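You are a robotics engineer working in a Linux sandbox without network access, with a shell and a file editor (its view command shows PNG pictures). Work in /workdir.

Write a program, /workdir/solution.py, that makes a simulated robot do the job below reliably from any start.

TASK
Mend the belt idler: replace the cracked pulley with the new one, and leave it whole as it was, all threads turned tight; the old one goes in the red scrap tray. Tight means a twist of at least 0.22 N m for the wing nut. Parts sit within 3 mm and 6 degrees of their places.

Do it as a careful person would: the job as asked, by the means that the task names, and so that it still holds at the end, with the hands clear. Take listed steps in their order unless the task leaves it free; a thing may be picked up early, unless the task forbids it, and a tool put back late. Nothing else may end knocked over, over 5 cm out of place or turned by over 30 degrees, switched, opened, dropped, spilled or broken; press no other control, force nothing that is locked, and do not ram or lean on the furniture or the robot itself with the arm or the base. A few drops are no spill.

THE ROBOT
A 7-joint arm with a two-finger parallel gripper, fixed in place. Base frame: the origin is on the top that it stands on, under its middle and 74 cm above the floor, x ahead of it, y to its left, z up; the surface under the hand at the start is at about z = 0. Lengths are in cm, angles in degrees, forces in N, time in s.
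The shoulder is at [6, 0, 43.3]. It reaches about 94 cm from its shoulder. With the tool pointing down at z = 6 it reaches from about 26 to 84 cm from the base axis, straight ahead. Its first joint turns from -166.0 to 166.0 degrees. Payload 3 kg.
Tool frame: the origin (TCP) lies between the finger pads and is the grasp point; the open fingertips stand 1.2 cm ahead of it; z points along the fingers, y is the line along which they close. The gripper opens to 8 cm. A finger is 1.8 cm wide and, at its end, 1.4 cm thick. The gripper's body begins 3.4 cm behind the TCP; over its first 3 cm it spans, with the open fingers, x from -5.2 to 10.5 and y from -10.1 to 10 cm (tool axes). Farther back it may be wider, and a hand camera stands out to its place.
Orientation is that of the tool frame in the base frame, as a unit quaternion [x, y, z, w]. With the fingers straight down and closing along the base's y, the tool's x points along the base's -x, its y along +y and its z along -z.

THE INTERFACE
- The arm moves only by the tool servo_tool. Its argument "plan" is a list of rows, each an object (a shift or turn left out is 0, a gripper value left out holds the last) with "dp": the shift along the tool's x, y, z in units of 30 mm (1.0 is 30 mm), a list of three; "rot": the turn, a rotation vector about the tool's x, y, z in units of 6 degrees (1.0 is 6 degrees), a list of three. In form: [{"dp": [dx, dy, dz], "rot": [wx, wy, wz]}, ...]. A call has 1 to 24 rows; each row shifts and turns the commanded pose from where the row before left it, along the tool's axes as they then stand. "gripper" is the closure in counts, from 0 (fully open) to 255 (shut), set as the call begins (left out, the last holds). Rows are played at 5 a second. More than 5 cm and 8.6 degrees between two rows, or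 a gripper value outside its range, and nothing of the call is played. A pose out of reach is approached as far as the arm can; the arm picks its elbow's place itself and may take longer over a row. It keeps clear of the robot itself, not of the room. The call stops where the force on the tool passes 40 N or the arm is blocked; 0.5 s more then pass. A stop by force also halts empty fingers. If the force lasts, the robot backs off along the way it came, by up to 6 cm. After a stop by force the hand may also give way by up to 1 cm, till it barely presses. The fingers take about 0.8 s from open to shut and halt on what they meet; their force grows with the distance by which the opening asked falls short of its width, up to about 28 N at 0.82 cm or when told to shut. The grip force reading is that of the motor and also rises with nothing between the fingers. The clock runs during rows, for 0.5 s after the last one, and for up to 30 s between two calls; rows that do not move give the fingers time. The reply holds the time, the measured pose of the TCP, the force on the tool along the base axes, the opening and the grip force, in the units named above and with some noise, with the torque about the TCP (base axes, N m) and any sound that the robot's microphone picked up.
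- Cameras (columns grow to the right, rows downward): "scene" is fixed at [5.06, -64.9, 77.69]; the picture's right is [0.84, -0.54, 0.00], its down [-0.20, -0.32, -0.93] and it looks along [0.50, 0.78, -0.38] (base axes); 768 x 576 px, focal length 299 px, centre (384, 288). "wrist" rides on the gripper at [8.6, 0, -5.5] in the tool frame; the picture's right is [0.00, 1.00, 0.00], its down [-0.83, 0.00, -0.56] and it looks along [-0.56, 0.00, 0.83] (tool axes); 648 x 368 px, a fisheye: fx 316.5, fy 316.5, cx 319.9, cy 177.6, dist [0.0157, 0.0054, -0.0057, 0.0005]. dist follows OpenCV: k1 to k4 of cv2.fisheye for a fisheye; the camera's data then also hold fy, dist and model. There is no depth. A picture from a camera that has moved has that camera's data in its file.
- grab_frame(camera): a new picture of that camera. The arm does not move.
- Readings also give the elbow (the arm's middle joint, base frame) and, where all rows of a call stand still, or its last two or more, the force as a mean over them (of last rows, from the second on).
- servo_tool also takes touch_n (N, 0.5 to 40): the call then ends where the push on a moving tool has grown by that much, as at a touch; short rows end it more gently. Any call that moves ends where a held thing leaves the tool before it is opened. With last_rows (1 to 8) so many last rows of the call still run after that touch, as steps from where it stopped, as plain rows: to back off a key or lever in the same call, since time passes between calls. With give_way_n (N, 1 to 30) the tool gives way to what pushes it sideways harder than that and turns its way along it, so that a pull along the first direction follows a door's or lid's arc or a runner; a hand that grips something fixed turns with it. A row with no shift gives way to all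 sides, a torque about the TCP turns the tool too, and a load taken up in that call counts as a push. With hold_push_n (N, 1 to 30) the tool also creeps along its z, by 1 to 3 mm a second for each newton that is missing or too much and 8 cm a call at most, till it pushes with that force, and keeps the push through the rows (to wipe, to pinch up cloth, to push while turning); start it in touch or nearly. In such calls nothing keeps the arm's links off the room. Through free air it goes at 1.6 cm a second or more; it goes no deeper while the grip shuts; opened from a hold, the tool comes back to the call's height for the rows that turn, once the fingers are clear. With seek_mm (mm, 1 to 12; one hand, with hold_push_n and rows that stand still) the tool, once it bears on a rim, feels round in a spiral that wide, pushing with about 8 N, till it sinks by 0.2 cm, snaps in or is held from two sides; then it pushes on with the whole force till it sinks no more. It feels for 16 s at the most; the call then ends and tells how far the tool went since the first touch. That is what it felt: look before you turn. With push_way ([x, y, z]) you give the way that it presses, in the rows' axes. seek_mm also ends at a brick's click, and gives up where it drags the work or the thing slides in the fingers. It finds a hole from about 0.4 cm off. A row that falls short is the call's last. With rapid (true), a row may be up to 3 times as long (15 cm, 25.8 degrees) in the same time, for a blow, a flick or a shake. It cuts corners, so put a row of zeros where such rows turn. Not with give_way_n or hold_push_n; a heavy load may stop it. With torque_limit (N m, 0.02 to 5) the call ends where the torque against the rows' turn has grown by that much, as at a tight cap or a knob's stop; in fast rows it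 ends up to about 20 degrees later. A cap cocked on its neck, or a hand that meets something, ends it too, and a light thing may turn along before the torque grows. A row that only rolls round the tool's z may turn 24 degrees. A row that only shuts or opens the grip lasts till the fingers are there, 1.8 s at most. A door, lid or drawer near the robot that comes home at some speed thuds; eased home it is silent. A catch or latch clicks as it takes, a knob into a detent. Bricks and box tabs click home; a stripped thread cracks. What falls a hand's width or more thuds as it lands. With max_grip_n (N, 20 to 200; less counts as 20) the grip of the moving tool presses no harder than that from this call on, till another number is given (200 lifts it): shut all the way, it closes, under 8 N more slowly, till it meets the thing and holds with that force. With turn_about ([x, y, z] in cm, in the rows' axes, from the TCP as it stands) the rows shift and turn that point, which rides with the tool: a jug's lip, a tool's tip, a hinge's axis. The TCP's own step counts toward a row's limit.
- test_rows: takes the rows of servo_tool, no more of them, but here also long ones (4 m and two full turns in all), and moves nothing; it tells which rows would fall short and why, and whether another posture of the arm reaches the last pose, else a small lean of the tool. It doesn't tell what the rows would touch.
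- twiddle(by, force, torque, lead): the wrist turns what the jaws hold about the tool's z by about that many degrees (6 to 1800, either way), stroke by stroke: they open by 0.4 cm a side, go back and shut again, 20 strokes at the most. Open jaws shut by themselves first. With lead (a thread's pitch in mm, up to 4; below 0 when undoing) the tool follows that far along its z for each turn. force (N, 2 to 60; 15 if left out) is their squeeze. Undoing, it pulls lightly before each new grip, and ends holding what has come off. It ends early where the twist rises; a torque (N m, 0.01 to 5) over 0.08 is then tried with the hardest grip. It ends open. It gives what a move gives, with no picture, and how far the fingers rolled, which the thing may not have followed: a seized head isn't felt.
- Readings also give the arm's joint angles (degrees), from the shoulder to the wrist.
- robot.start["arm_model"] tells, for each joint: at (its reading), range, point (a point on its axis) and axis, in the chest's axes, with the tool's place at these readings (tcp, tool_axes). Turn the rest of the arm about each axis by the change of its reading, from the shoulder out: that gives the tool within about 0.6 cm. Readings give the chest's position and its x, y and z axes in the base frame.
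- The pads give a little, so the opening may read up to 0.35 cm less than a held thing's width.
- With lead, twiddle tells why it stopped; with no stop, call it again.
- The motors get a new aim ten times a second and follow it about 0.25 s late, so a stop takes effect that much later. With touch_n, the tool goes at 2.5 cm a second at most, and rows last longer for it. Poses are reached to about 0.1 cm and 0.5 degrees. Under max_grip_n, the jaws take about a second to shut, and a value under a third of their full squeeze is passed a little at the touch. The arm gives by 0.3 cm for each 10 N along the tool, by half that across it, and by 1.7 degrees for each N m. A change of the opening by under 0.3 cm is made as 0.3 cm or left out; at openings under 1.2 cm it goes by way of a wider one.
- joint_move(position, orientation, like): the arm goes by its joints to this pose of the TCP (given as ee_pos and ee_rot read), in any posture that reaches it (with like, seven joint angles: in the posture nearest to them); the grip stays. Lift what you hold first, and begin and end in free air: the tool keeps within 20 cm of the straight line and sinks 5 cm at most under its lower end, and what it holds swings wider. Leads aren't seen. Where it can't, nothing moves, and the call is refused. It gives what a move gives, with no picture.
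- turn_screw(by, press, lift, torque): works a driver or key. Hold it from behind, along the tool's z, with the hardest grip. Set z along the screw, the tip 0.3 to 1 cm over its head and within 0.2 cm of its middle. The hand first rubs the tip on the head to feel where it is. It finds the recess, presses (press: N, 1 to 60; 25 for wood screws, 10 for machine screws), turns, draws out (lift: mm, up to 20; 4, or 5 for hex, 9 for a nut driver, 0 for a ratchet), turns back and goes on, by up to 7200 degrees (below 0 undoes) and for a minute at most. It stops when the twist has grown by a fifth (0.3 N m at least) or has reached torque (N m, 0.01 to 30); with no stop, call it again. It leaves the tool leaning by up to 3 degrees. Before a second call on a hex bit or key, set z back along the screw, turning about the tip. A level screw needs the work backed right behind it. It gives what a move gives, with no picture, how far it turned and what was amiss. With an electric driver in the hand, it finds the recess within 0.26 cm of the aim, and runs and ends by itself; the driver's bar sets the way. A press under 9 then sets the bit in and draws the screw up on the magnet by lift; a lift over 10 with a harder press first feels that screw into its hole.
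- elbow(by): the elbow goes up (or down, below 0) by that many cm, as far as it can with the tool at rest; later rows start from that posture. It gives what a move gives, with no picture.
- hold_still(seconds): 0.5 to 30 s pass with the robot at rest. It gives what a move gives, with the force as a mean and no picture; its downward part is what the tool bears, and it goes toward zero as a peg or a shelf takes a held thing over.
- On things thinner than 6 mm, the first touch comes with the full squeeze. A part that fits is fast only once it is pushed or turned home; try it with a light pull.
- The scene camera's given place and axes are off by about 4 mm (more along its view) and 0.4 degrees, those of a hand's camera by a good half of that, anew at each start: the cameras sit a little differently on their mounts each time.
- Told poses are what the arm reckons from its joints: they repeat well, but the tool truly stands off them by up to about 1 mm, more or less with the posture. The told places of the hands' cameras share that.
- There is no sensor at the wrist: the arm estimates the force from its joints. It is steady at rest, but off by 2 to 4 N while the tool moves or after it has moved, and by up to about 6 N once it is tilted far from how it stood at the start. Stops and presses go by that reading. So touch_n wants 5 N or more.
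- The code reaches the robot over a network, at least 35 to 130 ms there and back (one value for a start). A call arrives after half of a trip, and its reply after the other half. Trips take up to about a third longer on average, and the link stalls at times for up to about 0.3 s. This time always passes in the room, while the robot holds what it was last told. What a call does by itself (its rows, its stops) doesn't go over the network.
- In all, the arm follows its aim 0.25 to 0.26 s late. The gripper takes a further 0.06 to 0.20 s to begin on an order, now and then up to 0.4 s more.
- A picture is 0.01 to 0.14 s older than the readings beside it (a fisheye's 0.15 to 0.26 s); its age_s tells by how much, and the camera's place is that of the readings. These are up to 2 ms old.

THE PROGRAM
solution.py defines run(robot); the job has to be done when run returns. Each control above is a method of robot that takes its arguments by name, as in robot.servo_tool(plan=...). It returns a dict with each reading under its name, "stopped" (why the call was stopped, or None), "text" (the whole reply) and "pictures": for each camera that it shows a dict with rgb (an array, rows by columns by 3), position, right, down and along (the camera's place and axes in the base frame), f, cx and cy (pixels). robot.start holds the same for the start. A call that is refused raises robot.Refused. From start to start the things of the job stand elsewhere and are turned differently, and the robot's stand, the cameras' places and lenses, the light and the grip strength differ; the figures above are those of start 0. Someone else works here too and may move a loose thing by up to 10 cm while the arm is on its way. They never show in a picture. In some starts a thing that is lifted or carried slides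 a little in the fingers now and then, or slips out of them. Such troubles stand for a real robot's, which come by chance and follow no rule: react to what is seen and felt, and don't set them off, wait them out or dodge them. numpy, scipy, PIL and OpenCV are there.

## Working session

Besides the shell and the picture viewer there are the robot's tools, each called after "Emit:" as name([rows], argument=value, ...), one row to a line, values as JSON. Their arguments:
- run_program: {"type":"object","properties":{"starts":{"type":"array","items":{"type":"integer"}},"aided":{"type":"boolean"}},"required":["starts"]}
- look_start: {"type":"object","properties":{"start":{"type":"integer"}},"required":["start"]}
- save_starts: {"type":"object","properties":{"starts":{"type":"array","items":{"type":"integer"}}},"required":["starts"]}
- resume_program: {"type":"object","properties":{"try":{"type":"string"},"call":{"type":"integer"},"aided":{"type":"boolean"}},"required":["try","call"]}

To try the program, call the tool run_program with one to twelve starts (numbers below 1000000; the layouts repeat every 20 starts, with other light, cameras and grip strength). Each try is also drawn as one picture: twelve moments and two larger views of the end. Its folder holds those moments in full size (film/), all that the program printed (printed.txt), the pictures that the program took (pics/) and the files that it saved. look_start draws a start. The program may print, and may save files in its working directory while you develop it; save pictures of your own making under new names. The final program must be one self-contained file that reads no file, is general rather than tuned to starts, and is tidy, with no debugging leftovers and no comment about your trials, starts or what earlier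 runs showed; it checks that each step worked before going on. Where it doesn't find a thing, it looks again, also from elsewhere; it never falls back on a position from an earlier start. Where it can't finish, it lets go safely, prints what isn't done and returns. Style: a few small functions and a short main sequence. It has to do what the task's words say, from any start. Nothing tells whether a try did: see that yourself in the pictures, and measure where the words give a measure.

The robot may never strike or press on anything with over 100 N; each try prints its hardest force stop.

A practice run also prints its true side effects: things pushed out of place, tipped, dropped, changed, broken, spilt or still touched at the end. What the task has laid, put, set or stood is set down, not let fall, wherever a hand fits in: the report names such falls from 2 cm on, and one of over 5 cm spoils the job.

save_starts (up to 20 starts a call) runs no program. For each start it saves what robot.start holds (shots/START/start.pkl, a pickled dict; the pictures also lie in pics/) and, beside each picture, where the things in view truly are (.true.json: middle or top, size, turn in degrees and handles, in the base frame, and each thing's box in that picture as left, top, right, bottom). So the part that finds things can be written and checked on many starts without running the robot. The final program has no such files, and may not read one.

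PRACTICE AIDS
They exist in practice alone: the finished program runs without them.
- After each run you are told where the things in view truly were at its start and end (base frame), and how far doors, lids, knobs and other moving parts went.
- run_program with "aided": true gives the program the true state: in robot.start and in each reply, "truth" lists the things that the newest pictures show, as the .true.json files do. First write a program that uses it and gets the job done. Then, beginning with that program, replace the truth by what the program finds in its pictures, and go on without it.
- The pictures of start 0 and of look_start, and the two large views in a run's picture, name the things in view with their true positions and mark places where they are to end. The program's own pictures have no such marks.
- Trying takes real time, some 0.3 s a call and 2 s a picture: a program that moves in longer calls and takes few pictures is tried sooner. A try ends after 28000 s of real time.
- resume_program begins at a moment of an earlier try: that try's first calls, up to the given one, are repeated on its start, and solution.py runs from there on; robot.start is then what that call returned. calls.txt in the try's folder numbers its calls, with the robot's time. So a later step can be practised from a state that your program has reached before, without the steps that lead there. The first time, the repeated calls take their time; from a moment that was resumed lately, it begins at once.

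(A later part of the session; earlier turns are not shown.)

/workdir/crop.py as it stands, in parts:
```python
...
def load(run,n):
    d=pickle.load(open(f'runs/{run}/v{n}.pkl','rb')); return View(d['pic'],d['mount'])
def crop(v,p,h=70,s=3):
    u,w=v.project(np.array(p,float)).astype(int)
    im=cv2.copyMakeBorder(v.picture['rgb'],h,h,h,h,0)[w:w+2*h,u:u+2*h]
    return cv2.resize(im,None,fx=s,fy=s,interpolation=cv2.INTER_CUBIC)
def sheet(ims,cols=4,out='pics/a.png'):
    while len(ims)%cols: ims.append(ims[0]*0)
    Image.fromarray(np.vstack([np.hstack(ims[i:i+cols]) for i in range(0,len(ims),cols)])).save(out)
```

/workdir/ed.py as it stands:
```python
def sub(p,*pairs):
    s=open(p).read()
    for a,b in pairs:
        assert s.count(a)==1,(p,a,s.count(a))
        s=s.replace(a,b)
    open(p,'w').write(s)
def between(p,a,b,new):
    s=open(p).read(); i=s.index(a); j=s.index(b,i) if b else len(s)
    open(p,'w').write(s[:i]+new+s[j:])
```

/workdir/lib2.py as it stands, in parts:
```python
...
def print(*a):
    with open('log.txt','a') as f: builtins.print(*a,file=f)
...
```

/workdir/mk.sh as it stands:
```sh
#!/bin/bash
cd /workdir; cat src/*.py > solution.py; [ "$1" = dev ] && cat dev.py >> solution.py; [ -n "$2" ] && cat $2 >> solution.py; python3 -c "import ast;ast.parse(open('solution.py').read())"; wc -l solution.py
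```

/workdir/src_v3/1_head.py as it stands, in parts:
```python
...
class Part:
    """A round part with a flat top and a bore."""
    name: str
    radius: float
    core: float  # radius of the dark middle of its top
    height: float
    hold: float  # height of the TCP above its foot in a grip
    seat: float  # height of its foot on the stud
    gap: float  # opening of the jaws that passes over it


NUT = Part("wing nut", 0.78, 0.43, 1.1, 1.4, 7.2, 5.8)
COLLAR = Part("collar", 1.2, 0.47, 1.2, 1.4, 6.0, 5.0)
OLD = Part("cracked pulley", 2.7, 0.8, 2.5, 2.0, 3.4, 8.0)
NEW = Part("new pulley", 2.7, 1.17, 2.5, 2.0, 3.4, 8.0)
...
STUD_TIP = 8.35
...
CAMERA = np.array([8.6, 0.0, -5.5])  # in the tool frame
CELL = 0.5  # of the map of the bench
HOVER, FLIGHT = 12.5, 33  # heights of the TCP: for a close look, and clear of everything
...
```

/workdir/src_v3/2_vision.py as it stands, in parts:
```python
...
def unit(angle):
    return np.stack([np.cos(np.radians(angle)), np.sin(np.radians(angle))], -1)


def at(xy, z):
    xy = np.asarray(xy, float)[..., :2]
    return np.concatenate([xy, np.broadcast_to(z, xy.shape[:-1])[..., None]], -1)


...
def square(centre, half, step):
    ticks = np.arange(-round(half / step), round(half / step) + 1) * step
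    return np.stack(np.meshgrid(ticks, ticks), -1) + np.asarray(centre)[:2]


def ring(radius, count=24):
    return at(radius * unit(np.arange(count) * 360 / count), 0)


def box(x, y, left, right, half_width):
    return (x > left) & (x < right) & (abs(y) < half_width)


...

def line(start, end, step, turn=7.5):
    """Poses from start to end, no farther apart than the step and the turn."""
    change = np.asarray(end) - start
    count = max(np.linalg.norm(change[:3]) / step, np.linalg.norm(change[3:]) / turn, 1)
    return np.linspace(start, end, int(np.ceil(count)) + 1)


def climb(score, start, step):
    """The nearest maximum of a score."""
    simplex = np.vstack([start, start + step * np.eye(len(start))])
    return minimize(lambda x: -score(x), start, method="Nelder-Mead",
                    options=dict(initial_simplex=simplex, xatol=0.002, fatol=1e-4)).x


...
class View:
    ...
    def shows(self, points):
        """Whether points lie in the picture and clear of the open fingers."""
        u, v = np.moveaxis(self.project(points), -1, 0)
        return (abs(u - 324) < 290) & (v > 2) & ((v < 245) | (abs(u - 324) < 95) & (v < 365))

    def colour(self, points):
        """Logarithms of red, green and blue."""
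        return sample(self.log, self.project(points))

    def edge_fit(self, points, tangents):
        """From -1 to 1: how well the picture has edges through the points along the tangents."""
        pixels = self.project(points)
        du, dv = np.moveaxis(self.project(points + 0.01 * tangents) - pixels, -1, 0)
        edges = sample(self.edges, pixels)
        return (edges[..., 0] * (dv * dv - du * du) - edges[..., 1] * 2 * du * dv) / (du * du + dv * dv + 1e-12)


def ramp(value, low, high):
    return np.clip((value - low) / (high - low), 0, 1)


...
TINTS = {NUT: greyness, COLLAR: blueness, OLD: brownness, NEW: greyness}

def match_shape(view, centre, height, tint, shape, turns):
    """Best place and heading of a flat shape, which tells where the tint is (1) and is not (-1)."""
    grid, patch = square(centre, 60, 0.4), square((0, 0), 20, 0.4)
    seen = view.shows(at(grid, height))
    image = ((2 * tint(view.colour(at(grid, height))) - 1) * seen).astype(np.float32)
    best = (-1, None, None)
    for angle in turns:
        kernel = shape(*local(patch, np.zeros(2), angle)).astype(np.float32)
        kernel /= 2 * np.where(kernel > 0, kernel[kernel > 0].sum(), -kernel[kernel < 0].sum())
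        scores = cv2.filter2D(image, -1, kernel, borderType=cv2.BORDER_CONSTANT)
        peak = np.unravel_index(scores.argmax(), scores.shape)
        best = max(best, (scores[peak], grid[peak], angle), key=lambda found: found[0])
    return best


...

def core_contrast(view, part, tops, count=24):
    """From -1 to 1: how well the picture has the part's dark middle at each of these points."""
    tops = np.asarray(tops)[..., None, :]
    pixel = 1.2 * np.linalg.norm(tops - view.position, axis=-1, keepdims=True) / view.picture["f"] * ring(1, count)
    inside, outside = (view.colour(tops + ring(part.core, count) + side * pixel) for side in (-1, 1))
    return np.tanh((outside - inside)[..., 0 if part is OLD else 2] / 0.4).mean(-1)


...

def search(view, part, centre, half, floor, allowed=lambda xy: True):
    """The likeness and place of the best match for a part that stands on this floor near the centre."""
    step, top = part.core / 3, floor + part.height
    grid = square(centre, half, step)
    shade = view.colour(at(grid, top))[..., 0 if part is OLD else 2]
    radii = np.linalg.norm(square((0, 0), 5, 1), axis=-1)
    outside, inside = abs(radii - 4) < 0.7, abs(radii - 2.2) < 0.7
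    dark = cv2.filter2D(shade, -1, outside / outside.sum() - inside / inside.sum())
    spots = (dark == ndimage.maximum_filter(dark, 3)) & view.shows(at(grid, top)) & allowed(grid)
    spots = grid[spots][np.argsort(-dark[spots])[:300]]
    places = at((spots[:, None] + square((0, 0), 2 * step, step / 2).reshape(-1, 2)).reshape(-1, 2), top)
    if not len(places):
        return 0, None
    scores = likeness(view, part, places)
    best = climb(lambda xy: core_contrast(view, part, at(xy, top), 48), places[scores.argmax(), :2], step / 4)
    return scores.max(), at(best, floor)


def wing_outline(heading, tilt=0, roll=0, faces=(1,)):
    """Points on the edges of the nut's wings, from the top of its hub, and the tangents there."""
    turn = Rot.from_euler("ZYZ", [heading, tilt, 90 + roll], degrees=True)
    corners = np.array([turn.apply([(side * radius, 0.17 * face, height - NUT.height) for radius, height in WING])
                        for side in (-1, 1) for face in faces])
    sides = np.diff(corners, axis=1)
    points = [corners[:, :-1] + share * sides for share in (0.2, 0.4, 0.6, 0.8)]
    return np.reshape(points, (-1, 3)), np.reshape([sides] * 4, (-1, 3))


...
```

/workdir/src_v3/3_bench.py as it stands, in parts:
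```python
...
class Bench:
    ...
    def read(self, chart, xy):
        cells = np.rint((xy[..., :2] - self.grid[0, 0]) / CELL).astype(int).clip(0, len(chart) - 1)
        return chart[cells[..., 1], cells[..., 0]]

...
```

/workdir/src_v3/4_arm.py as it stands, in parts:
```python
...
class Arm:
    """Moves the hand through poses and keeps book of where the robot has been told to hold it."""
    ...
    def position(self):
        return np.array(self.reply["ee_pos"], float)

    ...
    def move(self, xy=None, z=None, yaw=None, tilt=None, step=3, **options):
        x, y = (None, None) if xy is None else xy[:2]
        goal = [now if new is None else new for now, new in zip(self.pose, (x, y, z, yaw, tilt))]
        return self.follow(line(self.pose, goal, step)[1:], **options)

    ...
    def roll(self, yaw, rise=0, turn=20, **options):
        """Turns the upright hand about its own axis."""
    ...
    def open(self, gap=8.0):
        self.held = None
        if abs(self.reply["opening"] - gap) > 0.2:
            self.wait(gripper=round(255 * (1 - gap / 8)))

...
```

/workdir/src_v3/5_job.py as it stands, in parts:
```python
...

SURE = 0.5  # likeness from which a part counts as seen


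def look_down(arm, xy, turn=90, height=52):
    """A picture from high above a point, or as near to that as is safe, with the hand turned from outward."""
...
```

```bash
cd /workdir && for s in 144 148; do echo == $s; sed -n '/DROP/,$p' runs/049_start$s/log.txt | grep -v 'elbow\|joint\|best_pose' | cut -c1-190 | head -34; done; grep -h '!!' runs/049_start152/log.txt | cut -c1-150; grep -c DROP runs/049*/log.txt | tr '\n' ' '
```

```text
== 144
 !! DROP wing nut [51.5  25.93 10.9 ]
 !! set_down Slip the wing nut slipped out of the fingers
> find(wing nut) #131
 = search(v14,wing nut,[55.11, 25.1, 1.8],14,0) -> (0.61,[45.9, 16.06, 0.0])
 = search(v14,wing nut,[55.11, 25.1, 1.8],14,1.80) -> (0.63,[46.55, 16.82, 1.8])
 = search(v14,wing nut,[46.55, 16.82, 1.8],2.50,0) -> (0.61,[46.2, 15.92, 0.0])
 = wings(v14,[46.2, 15.92, 0.0]) -> (-0.02,144)
 > stand_up(v14,[55.11, 25.1, 1.8]) #139
  = search_fallen(v14,[55.11, 25.1, 1.8],2,1.80) -> (0.52,[52.77, 24.63, 1.8],47.99,117)
 = stand_up -> False
 = spot_on_stud(v15,wing nut) -> [51.49, 26.0, 7.92]
= find -> ([51.49, 26.0, 7.92],v15)
> take_off(wing nut,[51.49, 26.0, 7.92],v15) #144
 = wings(v15,[51.49, 26.0, 7.92]) -> (0.47,144)
 > unscrew([51.49, 26.0, 7.92],144) #144
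  . servo {'gripper': 255} t 220.6 [51.48, 26.02, 9.3] F [1.7, 0.9, -0.4] T 0.18 op 1.61 j3 -12.7  []
  . servo {} t 222.8 [50.35, 25.55, 9.22] F [0.2, 2.3, 0.5] T -0.16 op 2.83 j3 -1.7  ['stopped in row 9: the force on the tool passed its limit at ']
  !! unscrew Trouble the hand did not get there (stopped in row 9: the force on the tool passed its limit at 47 N (the readings are from after the stop); the commanded pose is now the measur
 !! take_off Trouble the hand did not get there (stopped in row 9: the force on the tool passed its limit at 47 N (the readings are from after the stop); the commanded pose is now the measur
> set_down(arr) #151
 . servo {} t 224.2 [50.09, 25.1, 10.41] F [0.4, -0.3, 8.1] T -0.06 op 0.0 j3 -1.0  ['stopped in row 2: the held thing left the tool; the commande']
 !! set_down Slip the wing nut slipped out of the fingers
> find(wing nut) #153
 = search(v16,wing nut,[50.09, 25.1, 1.8],14,0) -> (0.67,[64.23, 32.98, 0.0])
 = search(v16,wing nut,[50.09, 25.1, 1.8],14,1.80) -> (0.75,[61.42, 31.37, 1.8])
 = search(v16,wing nut,[61.42, 31.37, 1.8],2.50,0) -> (0.67,[64.27, 33.01, 0.0])
 = wings(v16,[64.27, 33.01, 0.0]) -> (0.09,168)
 > stand_up(v16,[64.27, 33.01, 0.0]) #160
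  = search_fallen(v16,[64.27, 33.01, 0.0],2,0) -> (0.51,[64.12, 33.32, 0.0],330.01,90)
 = stand_up -> False
= find -> ([64.27, 33.01, 0.0],v16)
> find(collar) #160
 = spot_on_stud(v17,collar) -> None
 = search(v17,collar,[51.49, 26.0, 6.0],14,0) -> (0.28,[46.34, 15.91, 0.0])
== 148
 !! DROP wing nut [55.61 15.47  6.09]
 !! set_down Slip the wing nut slipped out of the fingers
> find(wing nut) #132
 = search(v15,wing nut,[55.44, 13.98, 0.0],14,0) -> (0.84,[55.14, 19.01, 0.0])
 = search(v15,wing nut,[55.44, 13.98, 0.0],14,1.80) -> (0.79,[55.39, 17.59, 1.8])
 = wings(v15,[55.14, 19.01, 0.0]) -> (0.42,6)
 > stand_up(v15,[55.14, 19.01, 0.0]) #138
  = search_fallen(v15,[55.14, 19.01, 0.0],2,0) -> (0.61,[54.05, 20.48, 0.0],322.40,90)
 = stand_up -> False
= find -> ([55.14, 19.01, 0.0],v15)
> pick_up(wing nut,[55.14, 19.01, 0.0],v15) #138
 = wings(v15,[55.14, 19.01, 0.0]) -> (0.42,6)
 = search(v16,wing nut,[55.14, 19.01, 0.0],1.50,0.00) -> (0.84,[55.17, 19.04, 0.0])
 . servo {'touch_n': 7} t 228.4 [55.15, 19.13, 3.04] F [-0.2, 1.2, 2.2] T 0.0 op 5.78 j3 -15.2  ['stopped in row 23: the force on the tool changed by as much ']
 . servo {'touch_n': 7} t 229.4 [55.15, 19.13, 3.04] F [1.2, -0.3, 0.7] T -0.05 op 5.78 j3 -15.1  ['stopped in row 2: the force on the tool changed by as much a']
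 !! pick_up Trouble something is in the way of the wing nut
> find(wing nut) #148
 = search(v17,wing nut,[55.14, 19.01, 0.0],14,0) -> (0.84,[55.18, 19.05, 0.0])
 = search(v17,wing nut,[55.14, 19.01, 0.0],14,1.80) -> (0.71,[55.1, 17.67, 1.8])
 = wings(v17,[55.18, 19.05, 0.0]) -> (0.46,3)
 > stand_up(v17,[55.18, 19.05, 0.0]) #155
  = search_fallen(v17,[55.18, 19.05, 0.0],2,0) -> (0.60,[53.54, 22.47, 0.0],70.38,117)
 = stand_up -> False
= find -> ([55.18, 19.05, 0.0],v17)
> pick_up(wing nut,[55.18, 19.05, 0.0],v17) #155
 = wings(v17,[55.18, 19.05, 0.0]) -> (0.46,3)
 = search(v18,wing nut,[55.18, 19.05, 0.0],1.50,0.00) -> (0.87,[55.08, 19.02, 0.0])
 . servo {'touch_n': 7} t 253.6 [55.08, 18.96, 4.04] F [0.0, 0.0, -0.1] T 0.07 op 5.78 j3 8.5  ['stopped in row 21: the force on the tool changed by as much ']
 . servo {'touch_n': 7} t 254.7 [55.11, 18.96, 4.06] F [0.9, -0.2, -0.2] T 0.04 op 5.75 j3 8.5  ['stopped in row 3: the force on the tool changed by as much a']
 !! pick_up Trouble something is in the way of the wing nut
> find(wing nut) #165
 = search(v19,wing nut,[55.18, 19.05, 0.0],14,0) -> (0.86,[55.17, 19.08, 0.0])
 = search(v19,wing nut,[55.18, 19.05, 0.0],14,1.80) -> (0.74,[55.08, 17.74, 1.8])
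 = wings(v19,[55.17, 19.08, 0.0]) -> (0.45,0)
 !! DROP collar [65.38 12.43  6.06]
 !! set_down Slip the collar slipped out of the fingers
 !! pick_up Trouble the new pulley has moved
runs/049_start140/log.txt:2 runs/049_start141/log.txt:2 runs/049_start144/log.txt:1 runs/049_start147/log.txt:3 runs/049_start148/log.txt:1 runs/049_start150/log.txt:3 runs/049_start152/log.txt:1 runs/049_start155/log.txt:1 runs/049_start156/log.txt:3 runs/049_start159/log.txt:1 
```

```bash
cd /workdir && cat crop.py | head -30; for s in 140 141 147 155; do echo == $s; grep -A4 'DROP' runs/049_start$s/log.txt | grep 'DROP' | cut -c1-150; tac runs/049_start$s/log.txt | sed '/DROP/q' | tac | grep 'search(' | head -4 | cut -c1-150; done
```

```text
import sys,pickle,numpy as np,cv2
from PIL import Image
exec(open('src/1_head.py').read()+open('src/2_vision.py').read())
def load(run,n):
    d=pickle.load(open(f'runs/{run}/v{n}.pkl','rb')); return View(d['pic'],d['mount'])
def crop(v,p,h=70,s=3):
    u,w=v.project(np.array(p,float)).astype(int)
    im=cv2.copyMakeBorder(v.picture['rgb'],h,h,h,h,0)[w:w+2*h,u:u+2*h]
    return cv2.resize(im,None,fx=s,fy=s,interpolation=cv2.INTER_CUBIC)
def sheet(ims,cols=4,out='pics/a.png'):
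    while len(ims)%cols: ims.append(ims[0]*0)
    Image.fromarray(np.vstack([np.hstack(ims[i:i+cols]) for i in range(0,len(ims),cols)])).save(out)
== 140
 !! DROP cracked pulley [68.35 15.93  6.77]
 !! DROP new pulley [53.19 19.15 11.67]
 = search(v27,new pulley,[56.7, 20.77, 1.8],14,0) -> (0.51,[55.52, 9.06, 0.0])
 = search(v27,new pulley,[56.7, 20.77, 1.8],14,1.80) -> (0.43,[54.63, 10.69, 1.8])
 = search(v28,new pulley,[55.52, 9.06, 0.0],1.50,0.00) -> (0.26,[55.49, 10.22, 0.0])
 = search(v29,new pulley,[55.52, 9.06, 0.0],14,0) -> (0.43,[55.38, 10.07, 0.0])
== 141
 !! DROP cracked pulley [32.52 53.65  6.61]
 !! DROP new pulley [15.05 44.72  7.7 ]
 = search(v27,new pulley,[16.27, 45.89, 1.8],14,0) -> (0.24,[16.29, 46.32, 0.0])
 = search(v27,new pulley,[16.27, 45.89, 1.8],14,1.80) -> (0.41,[15.71, 45.65, 1.8])
 = search(v28,new pulley,[16.07, 45.84, 41.39],45,0) -> (0.40,[16.24, 44.82, 0.0])
 = search(v29,new pulley,[16.96, 49.34, 41.42],45,0) -> (0.62,[15.87, 44.88, 0.0])
== 147
 !! DROP wing nut [47.22 15.47 10.89]
 !! DROP collar [44.34 14.9  10.71]
 !! DROP collar [45.59 14.53 10.98]
 = search(v30,collar,[46.97, 13.68, 1.8],14,0) -> (0.23,[47.37, 15.71, 0.0])
 = search(v30,collar,[46.97, 13.68, 1.8],14,1.80) -> (0.21,[46.96, 15.74, 1.8])
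 = search(v31,collar,[49.14, 12.38],14,0) -> (0.33,[46.48, 24.02, 0.0])
 = search(v31,collar,[49.14, 12.38],14,1.80) -> (0.29,[47.3, 22.7, 1.8])
== 155
 !! DROP wing nut [55.46 16.26 10.77]
 = search(v14,wing nut,[55.0, 13.81, 0.0],14,0) -> (0.63,[55.51, 15.5, 0.0])
 = search(v14,wing nut,[55.0, 13.81, 0.0],14,1.80) -> (0.69,[55.47, 15.79, 1.8])
 = search(v15,wing nut,[55.47, 15.79, 1.8],1.50,1.80) -> (0.66,[55.48, 15.82, 1.8])
 = search(v16,wing nut,[53.99, 9.01, 0.0],14,0) -> (0.89,[53.99, 8.95, 0.0])
```

```bash
cd /workdir && grep -n -B12 -m1 'refused' runs/049_start148/log.txt | cut -c1-230; echo; sed -n '/DROP/,/take_off Trouble/p' runs/049_start144/log.txt | grep 'best_pose\|elbow\|joint' | cut -c1-200; echo; sed -n '/find(new pulley)/,$p' runs/049_start155/log.txt | cut -c1-200 | head -24; python3 - <<'E'
exec(open('crop.py').read())
sheet([crop(load('049_start144',16),(64.27,33.01,1)),crop(load('049_start140',28),(54.9,9.6,2)),crop(load('049_start141',27),(15.9,44.7,5)),crop(load('049_start147',31),(47.3,25,1)),crop(load('049_start148',16),(55.1,19,1)),crop(load('049_start155',29),(65.8,25.6,2))],3)
E
```

```text
159- = search(v27,wing nut,[55.01, 19.04, 0.0],14,0) -> (0.85,[55.02, 19.06, 0.0])
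160- = search(v27,wing nut,[55.01, 19.04, 0.0],14,1.80) -> (0.83,[55.01, 18.16, 1.8])
161- = wings(v27,[55.02, 19.06, 0.0]) -> (0.41,3)
162- > stand_up(v27,[55.02, 19.06, 0.0]) #262
163-  = search_fallen(v27,[55.02, 19.06, 0.0],2,0) -> (0.61,[53.54, 22.17, 0.0],71.80,117)
164- = stand_up -> False
165-= find -> ([55.02, 19.06, 0.0],v27)
166-> pick_up(wing nut,[55.02, 19.06, 0.0],v27) #262
167- = wings(v27,[55.02, 19.06, 0.0]) -> (0.41,3)
168- = best_pose(wing nut,([55.02, 19.06, 0.0]),5.80,((0,0.00))) -> [55.02, 19.06, 1.4, 203.0, 30.0]
169- = search(v28,wing nut,[55.02, 19.06, 0.0],1.50,0.00) -> (0.84,[55.07, 19.08, 0.0])
170- . servo {'touch_n': 7} t 399.9 [55.13, 19.08, 6.67] F [-0.8, 0.9, 0.1] T 0.21 op 5.78 j3 -2.6  ['out of reach, approached as far as the arm can: row 6 (row 6']
171: !! pick_up Trouble the robot refused a move (row 1 steps farther than a row can; nothing moved)

 = best_pose(wing nut,([55.11, 25.1, 1.8]),5.80,((0,0,0.00))) -> [55.11, 25.1, 3.2, -15.0, 30.0]
 . elbow {'by': 20} t 203.6 [55.11, 25.03, 12.53] F [0.9, 0.2, 0.0] T -0.02 op 7.99 j3 -10.9  ['out of reach, approached as far as the arm can: row 1']

> find(new pulley) #244
 = best_pose(new pulley,([57.75, 30.49, 0.0]),8.00,((0,0,0.00))) -> [57.75, 30.49, 2.0, 90.0, 15.0]
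 = search(v24,new pulley,[57.75, 30.49, 0.0],14,0) -> (0.88,[57.67, 30.42, 0.0])
 = search(v24,new pulley,[57.75, 30.49, 0.0],14,1.80) -> (0.49,[57.67, 29.72, 1.8])
= find -> ([57.67, 30.42, 0.0],v24)
> pick_up(new pulley,[57.67, 30.42, 0.0],v24) #249
 = best_pose(new pulley,([57.67, 30.42, 0.0]),8.00,((0,0,0.00))) -> [57.67, 30.42, 2.0, 90.0, 15.0]
 = search(v25,new pulley,[57.67, 30.42, 0.0],1.50,0.00) -> (0.97,[57.7, 30.4, 0.0])
 . servo {'gripper': 255} t 404.8 [57.67, 30.39, 1.97] F [0.7, -0.5, -1.0] T 0.16 op 5.22 j3 -9.4  []
> put_on_stud() #262
 . servo {} t 409.6 [56.51, 21.04, 12.15] F [1.4, 0.5, -1.4] T -0.09 op 1.12 j3 -18.0  ['stopped in row 14: the held thing left the tool; the command']
 !! put_on_stud Slip the new pulley slipped out of the fingers
> find(new pulley) #264
 = spot_on_stud(v26,new pulley) -> None
 = search(v26,new pulley,[56.51, 21.04, 1.8],14,0) -> (0.97,[58.24, 29.8, 0.0])
 = search(v26,new pulley,[56.51, 21.04, 1.8],14,1.80) -> (0.49,[57.04, 28.79, 1.8])
= find -> ([58.24, 29.8, 0.0],v26)
> pick_up(new pulley,[58.24, 29.8, 0.0],v26) #270
 = best_pose(new pulley,([58.24, 29.8, 0.0]),8.00,((0,0,0.00))) -> [58.24, 29.8, 2.0, 90.0, 30.0]
 = search(v27,new pulley,[58.24, 29.8, 0.0],1.50,0.00) -> (0.96,[58.24, 29.74, 0.0])
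 . servo {'gripper': 255} t 433.5 [58.25, 29.77, 2.02] F [0.8, -0.5, -2.8] T 0.15 op 5.26 j3 -13.7  []
> put_on_stud() #283
 !! put_on_stud Trouble the new pulley needs a straighter grip
> set_down(arr) #283
```

View /workdir/pics/a.png

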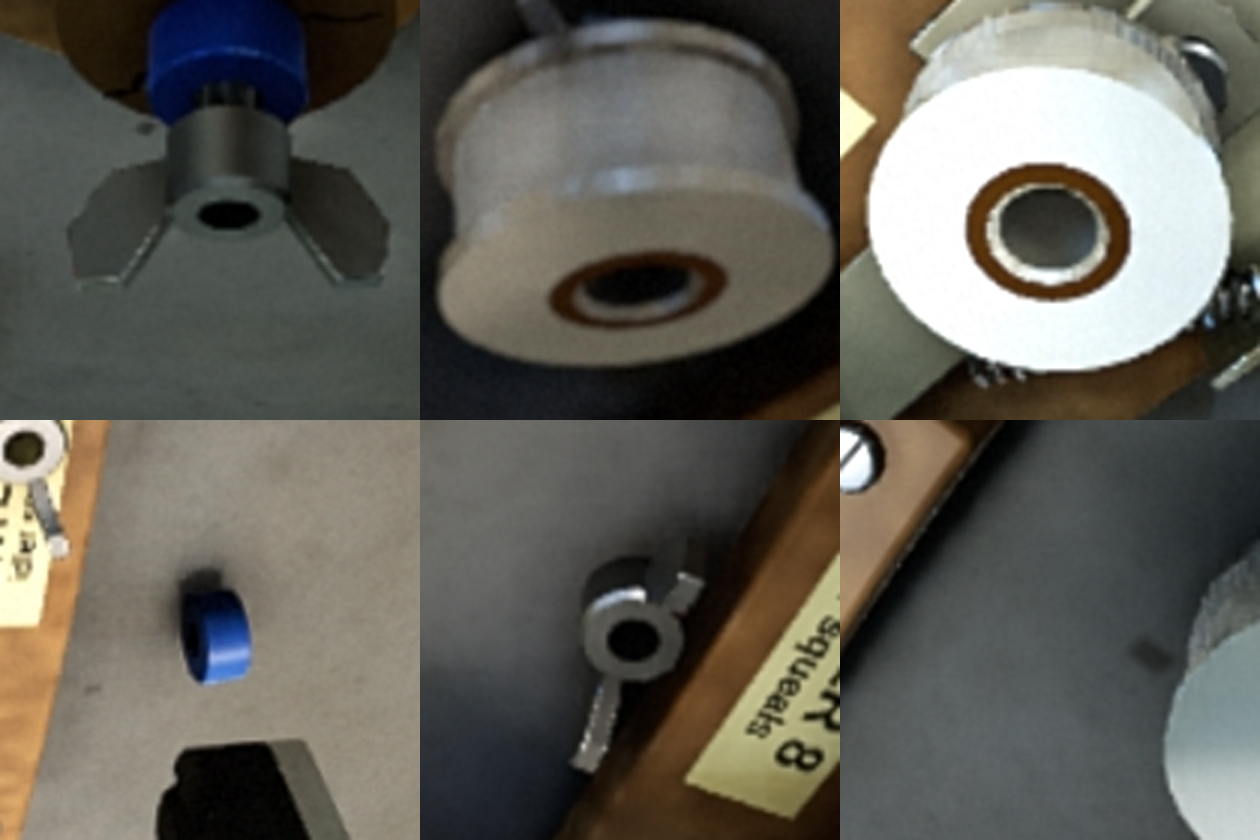

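```bash
cd /workdir && sed -n '/straighter/,$p' runs/049_start155/log.txt | cut -c1-220 | head -12; python3 - <<'E'
exec(open('crop.py').read())
for n in (14,15):
    v=load('049_start144',n); print(n,v.picture['position'],v.picture['along'],v.picture['right'])
d=pickle.load(open('runs/049_start144/v15.pkl','rb')); print([t for t in d['truth'] if 'nut' in t['name']])
d=pickle.load(open('runs/049_start144/v16.pkl','rb')); print([t for t in d['truth'] if 'nut' in t['name']])
for n in (27,28,29):
  d=pickle.load(open(f'runs/049_start155/v{n}.pkl','rb')); print([t for t in d['truth'] if t['name'] in('new pulley',)])
E
sed -n 140,153p runs/049_start144/calls.txt | tr '\n' ';'; grep -l 'spot_on_stud(v[0-9]*,wing nut) -> .*7\.[89]' runs/023*/log.txt; grep -A1 'gripper.: 255' runs/042_start104/log.txt | head -3 | cut -c1-150
```

```text
 !! put_on_stud Trouble the new pulley needs a straighter grip
> set_down(arr) #283
 = best_pose(new pulley,arr,6.56,((0,30.00,0.00))) -> [69.99, 27.01, 2.0, 75.0, 30.0]
 . servo {'touch_n': 7} t 445.4 [70.03, 27.02, 2.01] F [0.9, -1.5, -1.4] T 0.06 op 5.26 j3 -13.9  ['stopped in row 3: the force on the tool changed by as much a']
> find(new pulley) #290
 = best_pose(new pulley,([69.99, 27.01, 0.0]),8.00,((0,0,0.00))) -> [69.99, 27.01, 2.0, -45.0, 0.0]
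 = search(v28,new pulley,[69.99, 27.01, 0.0],14,0) -> (0.94,[70.02, 27.09, 0.0])
 = search(v28,new pulley,[69.99, 27.01, 0.0],14,1.80) -> (0.41,[69.3, 27.8, 1.8])
= find -> ([70.02, 27.09, 0.0],v28)
> pick_up(new pulley,[70.02, 27.09, 0.0],v28) #297
 = best_pose(new pulley,([70.02, 27.09, 0.0]),8.00,((0,0,0.00))) -> [70.02, 27.09, 2.0, -45.0, 0.0]
 = search(v29,new pulley,[70.02, 27.09, 0.0],1.50,0.00) -> (0.96,[70.01, 27.12, 0.0])
14 [50.55 26.18 21.57] [ 0.0674 -0.0164 -0.9976] [0.2632 0.9647 0.0019]
15 [42.85 26.04 18.39] [ 0.5611 -0.0044 -0.8278] [ 0.006   1.     -0.0012]
[{'name': 'wing nut', 'centre': [51.5, 26.0, 9.1], 'size': [4.4, 1.8, 2.3], 'yaw': 144.0, 'tilt': 0, 'foot_top_z': [8.0, 10.3]}]
[{'name': 'wing nut', 'centre': [51.5, 26.0, 9.1], 'size': [4.4, 1.8, 2.3], 'yaw': 121.0, 'tilt': 0, 'foot_top_z': [8.0, 10.3]}]
[{'name': 'new pulley', 'centre': [58.3, 29.8, 1.3], 'size': [5.4, 5.4, 2.5], 'yaw': 108.0, 'tilt': 180, 'foot_top_z': [0.0, 2.5]}]
[]
[]
140 207.4 s servo_tool;141 209.4 s servo_tool;142 210.2 s servo_tool;143 211.2 s hold_still;144 211.3 s grab_frame;145 212.3 s servo_tool;146 213.7 s servo_tool;147 214.5 s servo_tool;148 218.0 s servo_tool;149 218.8 s servo_tool;150 220.6 s servo_tool;151 222.8 s servo_tool;152 222.9 s test_rows;153 224.2 s servo_tool;runs/023_start50/log.txt
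runs/023_start69/log.txt
  . servo {'gripper': 255} t 74.5 [51.45, 25.99, 8.69] F [-0.1, -1.1, 0.8] T 0.0 op 1.61 j3 -28.0  []
  . servo {'gripper': 255} t 85.0 [51.48, 26.01, 8.68] F [0.9, -0.7, -0.4] T 0.05 op 1.66 j3 -34.2  []
  . servo {'gripper': 255} t 94.3 [51.49, 25.99, 8.73] F [-0.2, 0.5, -0.6] T 0.03 op 1.65 j3 -34.5  []
```

```bash
cd /workdir && for s in 50 69; do grep -A8 -m1 'spot_on_stud(v[0-9]*,wing nut) -> .*7\.[89]' runs/023_start$s/log.txt | cut -c1-160; done; sed -n '/search(v29,new pulley/,$p' runs/049_start155/log.txt | cut -c1-200 | sed -n 2,8p; cat > probe.py <<'E'

def run(robot):
    arm=Arm(robot); print(arm.pose, robot.start['joint angles'], robot.start['opening'])
    for k in range(6):
        try: s=arm.roll(arm.pose[3]+20,0.007,10)
        except Trouble as t: s=str(t)[:90]
        r=arm.reply; print(s,arm.pose.round(1),r['ee_pos'],r['contact_force'],r['torque'],r['opening'],r['joint angles'])
        if s: break
E
bash mk.sh x probe.py
```

```text
 = spot_on_stud(v36,wing nut) -> [51.44, 21.08, 7.92]
= find -> ([51.44, 21.08, 7.92],v36)
= wing_heading(v36,[51.44, 21.08, 7.92]) -> 21
> screw_on([51.44, 21.08, 7.92],21) #370
 . servo {'gripper': 255} t 521.5 [51.43, 21.08, 9.3] F [0.1, -0.6, -0.2] T 0.18 op 1.6 j3 5.9  []
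 . servo {'gripper': 255} t 530.4 [51.46, 21.07, 9.22] F [-2.9, -0.8, -0.2] T 0.04 op 1.6 j3 2.6  []
 . servo {'gripper': 255} t 539.2 [51.4, 21.1, 9.2] F [-1.1, -2.0, 0.7] T 0.04 op 1.6 j3 2.3  []
 . servo {'gripper': 255} t 548.5 [51.44, 21.06, 9.13] F [0.1, 0.7, 0.1] T 0.01 op 1.6 j3 3.0  []
 . servo {'gripper': 255} t 557.5 [51.42, 21.08, 9.07] F [-2.7, -2.4, 1.1] T -0.01 op 1.6 j3 2.0  []
 = spot_on_stud(v13,wing nut) -> [27.94, 33.62, 7.32]
= find -> ([27.94, 33.62, 7.32],v13)
> take_off(wing nut,[27.94, 33.62, 7.32],v13) #48
 = wing_heading(v13,[27.94, 33.62, 7.32]) -> 45
 > unscrew([27.94, 33.62, 7.32],45) #48
  . servo {'gripper': 255} t 66.6 [27.93, 33.6, 8.79] F [-0.4, -0.5, 0.6] T 0.03 op 1.59 j3 -15.6  []
  . servo {'gripper': 255} t 76.3 [27.99, 33.65, 8.75] F [-2.1, -1.6, 2.2] T -0.02 op 1.59 j3 -25.5  []
  . servo {'gripper': 255} t 85.5 [27.97, 33.63, 8.82] F [0.1, -3.2, -0.1] T -0.02 op 1.59 j3 -26.1  []
  . servo {'gripper': 255} t 94.5 [27.99, 33.62, 8.89] F [0.7, -0.2, 0.1] T -0.1 op 1.59 j3 -26.4  []
 . servo {'gripper': 255} t 473.0 [70.03, 27.15, 1.99] F [0.6, -0.5, -1.9] T 0.21 op 5.15 j3 -21.1  []
> put_on_stud() #311
 . servo {} t 476.8 [60.05, 22.55, 11.24] F [0.1, 0.2, -2.0] T 0.07 op 0.0 j3 -17.1  ['stopped in row 7: the held thing left the tool; the commande']
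 !! put_on_stud Slip the new pulley slipped out of the fingers
> find(new pulley) #313
 = best_pose(new pulley,([60.05, 22.55, 1.8]),8.00,((0,0,0.00))) -> [60.05, 22.55, 3.8, 15.0, 30.0]
 = search(v30,new pulley,[60.05, 22.55, 1.8],14,0) -> (0.39,[66.92, 25.82, 0.0])
1058 solution.py
```

Emit:
resume_program(try="049_start144", call=150, aided=true)

```text
start 144: the program ran to its end; ended at 224 s after 4 calls; force stops 1, the hardest at 50 N; side effects: id nut is still touched; picture: runs/050_start144/film.png
truly, at the start (base frame, cm): new pulley middle [46.3, 16.3, 1.3], turned -78.0 degrees; spacer collar middle [51.5, 26.0, 6.6], turned 0.0 degrees; wing nut middle [51.5, 26.0, 8.4], turned 0.0 degrees; cracked pulley middle [51.5, 26.0, 4.7], turned 0.0 degrees; red scrap tray top [81.6, 21.5, 0.4], turned 11.0 degrees; leaflet middle [43.0, 46.4, 13.3], turned 19.0 degrees
truly, at the end (base frame, cm): new pulley middle [46.3, 16.3, 1.3], turned -78.0 degrees; spacer collar middle [51.5, 26.0, 6.6], turned 0.0 degrees; wing nut middle [51.5, 26.0, 9.1], turned 145.0 degrees; cracked pulley middle [51.5, 26.0, 4.7], turned 0.0 degrees; red scrap tray top [81.6, 21.5, 0.4], turned 11.0 degrees; leaflet middle [43.0, 46.4, 13.3], turned 19.0 degrees; scrap tray middle [81.6, 21.5, 1.8], turned 11.0 degrees; ribbon reel middle [32.0, -6.0, 0.9], turned -9.0 degrees
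[ 51.47        25.99         9.31       -11.13604812   0.        ] [45.8, 36.1, -12.7, 127.7, 24.3, 18.4, 23.4] 1.61
None [51.5 26.   9.3  8.9  0. ] [51.47, 26.0, 9.31] [-0.3, 1.8, 0.8] [0.05, 0.17, -1.53] 1.87 [41.6, 35.5, -9.2, 128.4, 19.0, 16.9, 9.6]
None [51.5 26.   9.3 28.9  0. ] [50.95, 26.13, 9.28] [-14.1, 5.0, 4.7] [0.0, 0.2, -0.99] 3.07 [37.6, 34.8, -5.7, 129.2, 12.0, 16.5, -5.7]
None [51.5 26.   9.3 48.9  0. ] [50.94, 26.1, 9.29] [-21.7, 17.2, 0.8] [-0.07, 0.14, -12.13] 3.1 [37.6, 34.8, -5.8, 129.1, 11.8, 16.9, -7.9]
the hand did not get there (stopped in row 1: the force on the tool passed its limit at 50 [50.5 26.1  9.3 34.1  0. ] [50.52, 26.06, 9.27] [-8.5, 2.3, 1.6] [-0.05, 0.03, -0.04] 2.83 [37.3, 34.5, -5.4, 129.7, 8.8, 16.9, -9.7]
```

```bash
cd /workdir && cat > probe.py <<'E'

def run(robot):
    arm=Arm(robot)
    def show(t,s):
        r=arm.reply; print(t,(s or '')[:70],arm.pose.round(1),r['ee_pos'],r['contact_force'],r['torque'][2],r['opening'],[(x['centre'],x['yaw']) for x in robot.grab_frame(camera='wrist')['truth'] if x['name']=='wing nut'])
    s=arm.move(z=10.15,step=.1,touch_n=7); show('pull',s)
    if not s: return
    arm.move(z=9.35)
    show('back',arm.roll(arm.pose[3]+20,0,5,torque_limit=.8))
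    show('fwd',arm.roll(arm.pose[3]-60,-.02,10,torque_limit=.45))
    show('back',arm.roll(arm.pose[3]+170,.06,10,torque_limit=.8))
    show('pull',arm.move(z=10.15,step=.1,touch_n=7))
E
bash mk.sh x probe.py
```

```text
1062 solution.py
```

Emit:
resume_program(try="049_start144", call=150, aided=true)

```text
start 144: the program ran to its end; ended at 232 s after 11 calls; force stops 0; side effects: id nut is still touched; picture: runs/051_start144/film.png
truly, at the start (base frame, cm): new pulley middle [46.3, 16.3, 1.3], turned -78.0 degrees; spacer collar middle [51.5, 26.0, 6.6], turned 0.0 degrees; wing nut middle [51.5, 26.0, 8.4], turned 0.0 degrees; cracked pulley middle [51.5, 26.0, 4.7], turned 0.0 degrees; red scrap tray top [81.6, 21.5, 0.4], turned 11.0 degrees; leaflet middle [43.0, 46.4, 13.3], turned 19.0 degrees
truly, at the end (base frame, cm): new pulley middle [46.3, 16.3, 1.3], turned -78.0 degrees; spacer collar middle [51.5, 26.0, 6.6], turned 0.0 degrees; wing nut middle [51.4, 26.1, 10.0], turned -85.0 degrees; cracked pulley middle [51.5, 26.0, 4.7], turned 0.0 degrees; red scrap tray top [81.6, 21.5, 0.4], turned 11.0 degrees; leaflet middle [43.0, 46.4, 13.3], turned 19.0 degrees; scrap tray middle [81.6, 21.5, 1.8], turned 11.0 degrees; ribbon reel middle [32.0, -6.0, 0.9], turned -9.0 degrees
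pull stopped in row 4: the force on the tool changed by as much as was aske [ 51.5  26.    9.3 -11.1   0. ] [51.47, 26.0, 9.34] [1.4, 0.6, 0.1] -0.07 1.61 [([51.5, 26.0, 9.1], 145.0)]
back  [51.5 26.   9.4  8.9  0. ] [51.49, 26.01, 9.31] [0.7, 0.1, -0.2] 0.0 1.61 [([51.5, 26.0, 9.1], 165.0)]
fwd  [ 51.5  26.    9.3 -51.1   0. ] [51.49, 26.02, 9.3] [1.3, 0.9, -0.8] -0.1 1.61 [([51.5, 26.0, 9.1], 105.0)]
back  [ 51.5  26.    9.4 118.9   0. ] [51.52, 25.99, 9.39] [0.9, 0.5, 0.2] -0.07 1.61 [([51.5, 26.0, 9.2], -85.0)]
pull  [ 51.5  26.   10.2 118.9   0. ] [51.46, 26.01, 10.13] [1.8, -0.3, -2.3] -0.19 1.61 [([51.4, 26.1, 10.0], -85.0)]
```

```bash
cd /workdir && python3 - <<'E'
from ed import *
p='src/2_vision.py'
between(p,'def core_contrast(','def search(','''def core_contrast(view, part, tops, circle):
    """From -1 to 1: how well the picture has the part's dark middle at each of these points."""
    tops = np.asarray(tops)[..., None, :]
    pixel = 1.2 * np.linalg.norm(tops - view.position, axis=-1, keepdims=True) / view.picture["f"]
    inside, outside = (view.colour(tops + (part.core + side * pixel) * circle) for side in (-1, 1))
    return np.tanh((outside - inside)[..., part.channel] / 0.4).mean(-1)


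def likeness(view, part, tops, hollow=True, slant=(0, 0)):
    """Up to 1: how well the picture has the part's top about each of these points."""
    around, circle = np.asarray(tops)[..., None, :], slanted(slant).apply(ring(1))
    outline = view.edge_fit(around + part.radius * circle, np.roll(circle, len(circle) // 4, 0)).mean(-1)
    tint = TINTS[part](view.colour(around + (part.radius + part.core) / 2 * circle)).mean(-1)
    if not hollow:
        return outline * ramp(tint, 0.2, 0.7)
    return (core_contrast(view, part, tops, circle) + outline) / 2 * (0.4 + 0.6 * ramp(tint, 0.2, 0.7))


''')
sub(p,('[..., 0 if part is OLD else 2]\n    radii','[..., part.channel]\n    radii'),
('at(xy, top), 48)','at(xy, top), ring(1, 48))'),
('def wing_outline(','''def dark_ovals(view, part, centre, half):
    """Outlines of dark patches that may be the part's middle, as points on a level plane."""
    grid = at(square(centre, half, part.core / 10), part.height + 1)
    shade = view.colour(grid)[..., part.channel]
    for level in np.arange(shade.min(), shade.max(), 0.2):
        for outline in cv2.findContours(np.uint8(shade < level), cv2.RETR_LIST, cv2.CHAIN_APPROX_NONE)[0]:
            if 30 < len(outline) < 100 and cv2.contourArea(outline) > 0.9 * cv2.contourArea(cv2.convexHull(outline)):
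                yield grid[outline[:, 0, 1], outline[:, 0, 0]]


def search_askew(view, part, centre, half):
    """The best match for a part at any height and slant: likeness, its middle and its axis."""
    def misfit(x, rays):
        axis, top = slanted(x[3:]).apply([0, 0, 1]), x[:3] - view.position
        return np.linalg.norm(rays * (top @ axis / (rays @ axis))[:, None] - top, axis=1) - part.core

    def score(x):
        return likeness(view, part, x[:3], slant=x[3:]) * (-0.5 < x[2] < STUD_TIP) * view.shows(x[:3])

    fits = [least_squares(misfit, np.r_[oval.mean(0), 0.5 * unit(angle)], args=[oval - view.position], max_nfev=12).x
            for oval in dark_ovals(view, part, centre, half) for angle in (0, 120, 240)]
    x = max([np.zeros(5), *(climb(score, x, 0.05) for x in sorted(fits, key=score)[-5:])], key=score)
    axis = slanted(x[3:]).apply([0, 0, 1])
    axis *= np.sign((view.position - x[:3]) @ axis)
    return score(x), x[:3] - part.height / 2 * axis, axis


def wing_outline('''))
p='src/1_head.py'
sub(p,('''    gap: float  # opening of the jaws that passes over it
''','''    gap: float  # opening of the jaws that passes over it
    channel: int = 2  # the colour in which its middle stands out best
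'''),('2.7, 0.8, 2.5, 2.0, 3.4, 8.0)','2.7, 0.8, 2.5, 2.0, 3.4, 8.0, channel=0)'),
('def line(start','''def slanted(slant):
    """The turn about a level axis that has this rotation vector, in radians."""
    return Rot.from_rotvec([*slant, 0])


def line(start'''))
E
cat > t30.py <<'E'
exec(open('crop.py').read())
import glob,time,re
cases=[('049_start140',NEW,range(27,34),(54.9,9.6,2.1)),('049_start141',NEW,range(27,33),(15.9,44.7,4.4)),('049_start147',COLLAR,range(30,36),(47.3,25,1.2)),('049_start155',NEW,range(30,35),(65.8,25.6,2.2))]
for r,part,ns,true in cases:
    for n in ns:
        v=load(r,n)
        if v.position[2]>30: continue
        c=v.position[:2]+v.picture['along'][:2]*v.position[2]/-v.picture['along'][2]
        t=time.time(); s,m,a=search_askew(v,part,c,14)
        print(r,n,'%.2f'%s,m.round(1),'err %.1f'%np.linalg.norm(m-true),'tilt %.0f dir %.0f'%(np.degrees(np.arccos(a[2])),np.degrees(np.arctan2(a[1],a[0]))),'shown',v.shows(np.array(true)),'%.1fs'%(time.time()-t),[x['tilt'] for x in pickle.load(open(f'runs/{r}/v{n}.pkl','rb'))['truth'] if part.name in x['name']])
E
python3 t30.py
```

```text
Traceback (most recent call last):
  File "<stdin>", line 53, in <module>
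  File "/workdir/ed.py", line 4, in sub
    assert s.count(a)==1,(p,a,s.count(a))
           ^^^^^^^^^^^^^
AssertionError: ('src/1_head.py', 'def line(start', 0)
Traceback (most recent call last):
  File "/workdir/t30.py", line 9, in <module>
    t=time.time(); s,m,a=search_askew(v,part,c,14)
                         ~~~~~~~~~~~~^^^^^^^^^^^^^
  File "<string>", line 288, in search_askew
  File "<string>", line 271, in dark_ovals
AttributeError: 'Part' object has no attribute 'channel'
```

```bash
cd /workdir && python3 - <<'E'
from ed import *
p='src/1_head.py'
sub(p,('''    gap: float  # opening of the jaws that passes over it
''','''    gap: float  # opening of the jaws that passes over it
    channel: int = 2  # the colour in which its middle stands out best
'''),('2.7, 0.8, 2.5, 2.0, 3.4, 8.0)','2.7, 0.8, 2.5, 2.0, 3.4, 8.0, channel=0)'))
sub('src/2_vision.py' if 'def line(start' in open('src/2_vision.py').read() else p,('def line(start','''def slanted(slant):
    """The turn about a level axis that has this rotation vector, in radians."""
    return Rot.from_rotvec([*slant, 0])


def line(start'''))
E
python3 t30.py
```

```text
049_start140 27 0.96 [54.8  9.7  2.3] err 0.2 tilt 22 dir 57 shown True 0.5s [21]
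049_start140 28 0.82 [54.9  9.5  2.1] err 0.1 tilt 21 dir 57 shown True 0.3s [21]
049_start140 29 0.87 [54.7  9.2  2.6] err 0.6 tilt 23 dir 60 shown True 0.3s [21]
049_start140 31 0.87 [54.9  9.3  2.4] err 0.5 tilt 22 dir 61 shown True 0.4s [21]
049_start141 27 0.96 [15.9 44.7  4.3] err 0.1 tilt 7 dir 41 shown True 0.4s [7]
049_start141 30 0.96 [15.9 44.8  4.3] err 0.1 tilt 6 dir 35 shown True 0.3s [7]
049_start147 30 0.29 [47.4 15.9 -0.5] err 9.2 tilt 19 dir -40 shown True 0.5s [90]
049_start147 31 0.21 [48.  17.8 -1.1] err 7.6 tilt 5 dir -84 shown True 0.6s [90]
049_start155 30 0.88 [65.6 25.5  2.5] err 0.3 tilt 23 dir 0 shown True 0.4s [157]
049_start155 31 0.19 [60.9 22.   1.3] err 6.1 tilt 79 dir -93 shown True 0.2s [157]
049_start155 33 0.99 [65.8 25.5  2.2] err 0.1 tilt 24 dir 7 shown True 0.5s [157]
```

```bash
cd /workdir && python3 - <<'E'
from ed import *
p='src/2_vision.py'
sub(p,('def match_shape(view, centre, height, tint, shape, turns):','def match_shape(view, centre, height, tint, shape, turns, half=60, step=0.4):'),
('grid, patch = square(centre, 60, 0.4), square((0, 0), 20, 0.4)','grid, patch = square(centre, half, step), square((0, 0), 50 * step, step)'),
('def core_contrast(','''def edge_shape(x, y):
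    """The collar as it stands on its edge; x is its axis."""
    return 2 * box(x, y, -0.75, 0.75, 1.2) - 1 * box(x, y, -1.5, 1.5, 1.9)


def core_contrast('''),
('"""The best match for a part at any height and slant: likeness, its middle and its axis."""','"""The best match for a round part at any height and slant: likeness, middle, heading of its axis, and tilt."""'),
('''    return score(x), x[:3] - part.height / 2 * axis, axis
''','''    if part is COLLAR and score(x) < SURE:
        fit, middle, heading = match_shape(view, centre, part.radius, blueness, edge_shape, range(0, 180, 10), half, 0.1)
        return fit, at(middle, part.radius), heading, 90
    return score(x), x[:3] - part.height / 2 * axis, *np.degrees([np.arctan2(axis[1], axis[0]), np.arccos(axis[2])])
'''))
sub('src/5_job.py',('SURE = 0.5  # likeness from which a part counts as seen\n\n\n','\n'))
sub('src/1_head.py',('CELL = 0.5 ','SURE = 0.5  # likeness from which a part counts as seen\nCELL = 0.5 '))
E
cat > t30.py <<'E'
exec(open('crop.py').read())
import glob,time,re
r='049_start147'; true=np.array((47.3,25,1.2))
for n in range(30,46):
    try: v=load(r,n)
    except: break
    t=time.time(); s,m,h,a=search_askew(v,COLLAR,np.array((47,13.7)),14 if v.position[2]<30 else 20)
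    print(n,v.position.round(0),'%.2f'%s,m.round(1),'err %.1f'%np.linalg.norm(m-true),h,a,v.shows(true),'%.1fs'%(time.time()-t))
print([x for x in pickle.load(open(f'runs/{r}/v31.pkl','rb'))['truth'] if 'collar' in x['name']])
# weakest close looks in normal runs
import collections
S=collections.defaultdict(list)
for f in glob.glob('runs/04[237]*/log.txt')+glob.glob('runs/02[0-2]*/log.txt'):
    L=open(f).read().split('\n')
    for i,l in enumerate(L):
        if l.startswith('= find ->') and 'spot_on_stud' not in L[i-1]:
            foot=l.split('(')[1].split(']')[0]
            for k in L[i-6:i]:
                m=re.search(r'search\(v\d+,([a-z ]+),.* -> \(([\d.]+),(\[.*)\]\)',k)
                if m and m[3]==foot: S[m[1]].append((float(m[2]),f[5:17]))
for k,v in S.items(): print(k,len(v),sorted(v)[:5])
E
python3 t30.py
```

```text
30 [43. 16. 21.] 0.88 [47.3 25.2  1.2] err 0.2 150 90 True 0.6s
31 [43.  6. 18.] 0.74 [47.1 24.6  1.2] err 0.4 160 90 True 0.8s
32 [47. 14. 42.] 0.91 [47.4 25.   1.2] err 0.1 150 90 True 1.0s
33 [54. 16. 42.] 0.90 [47.4 25.2  1.2] err 0.2 150 90 True 0.8s
34 [47. 14. 42.] 0.92 [47.3 24.9  1.2] err 0.1 150 90 True 0.8s
35 [54. -6. 42.] 0.78 [47.3 24.9  1.2] err 0.1 160 90 True 1.0s
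36 [42. 30. 18.] 0.77 [47.4 25.   1.2] err 0.1 140 90 True 0.6s
37 [56. -6. 42.] 0.28 [51.2 15.7  1.2] err 10.1 140 90 False 1.0s
38 [54. -6. 42.] 0.63 [47.9 21.5  5. ] err 5.2 -52.8931815214843 34.068940042847956 True 1.3s
39 [41. 33. 42.] 0.60 [47.8 24.8 -0.6] err 1.8 144.91367945709234 83.56694039137172 True 0.6s
40 [43. 35. 42.] 0.87 [47.5 25.2  1.2] err 0.3 150 90 True 0.8s
41 [41. 33. 42.] 0.86 [47.5 25.   1.2] err 0.2 140 90 True 1.0s
42 [ 47. -25.  42.] 0.28 [43.4 -2.6  1.2] err 27.9 150 90 False 1.3s
43 [ 49. -27.  42.] 0.25 [53.6 -4.7  1.2] err 30.4 120 90 False 1.0s
44 [ 47. -25.  42.] 0.69 [47.  25.5  1.2] err 0.6 170 90 True 1.1s
45 [24. 45. 42.] 0.18 [32.6 10.1  1.2] err 20.9 170 90 False 0.3s
[{'name': 'spacer collar', 'centre': [47.3, 25.0, 1.2], 'size': [2.4, 2.4, 1.2], 'yaw': -126.0, 'tilt': 90, 'foot_top_z': [-0.3, 2.7]}]
wing nut 116 [(0.66, '043_start110'), (0.67, '043_start110'), (0.68, '021_start31/'), (0.69, '042_start100'), (0.73, '020_start24/')]
collar 122 [(0.52, '020_start28/'), (0.52, '020_start28/'), (0.52, '020_start42/'), (0.56, '020_start28/'), (0.56, '020_start28/')]
cracked pulley 90 [(0.76, '021_start31/'), (0.76, '047_start129'), (0.77, '043_start109'), (0.77, '043_start115'), (0.78, '047_start109')]
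new pulley 80 [(0.56, '020_start24/'), (0.64, '022_start80/'), (0.64, '043_start111'), (0.73, '043_start118'), (0.75, '043_start111')]
```

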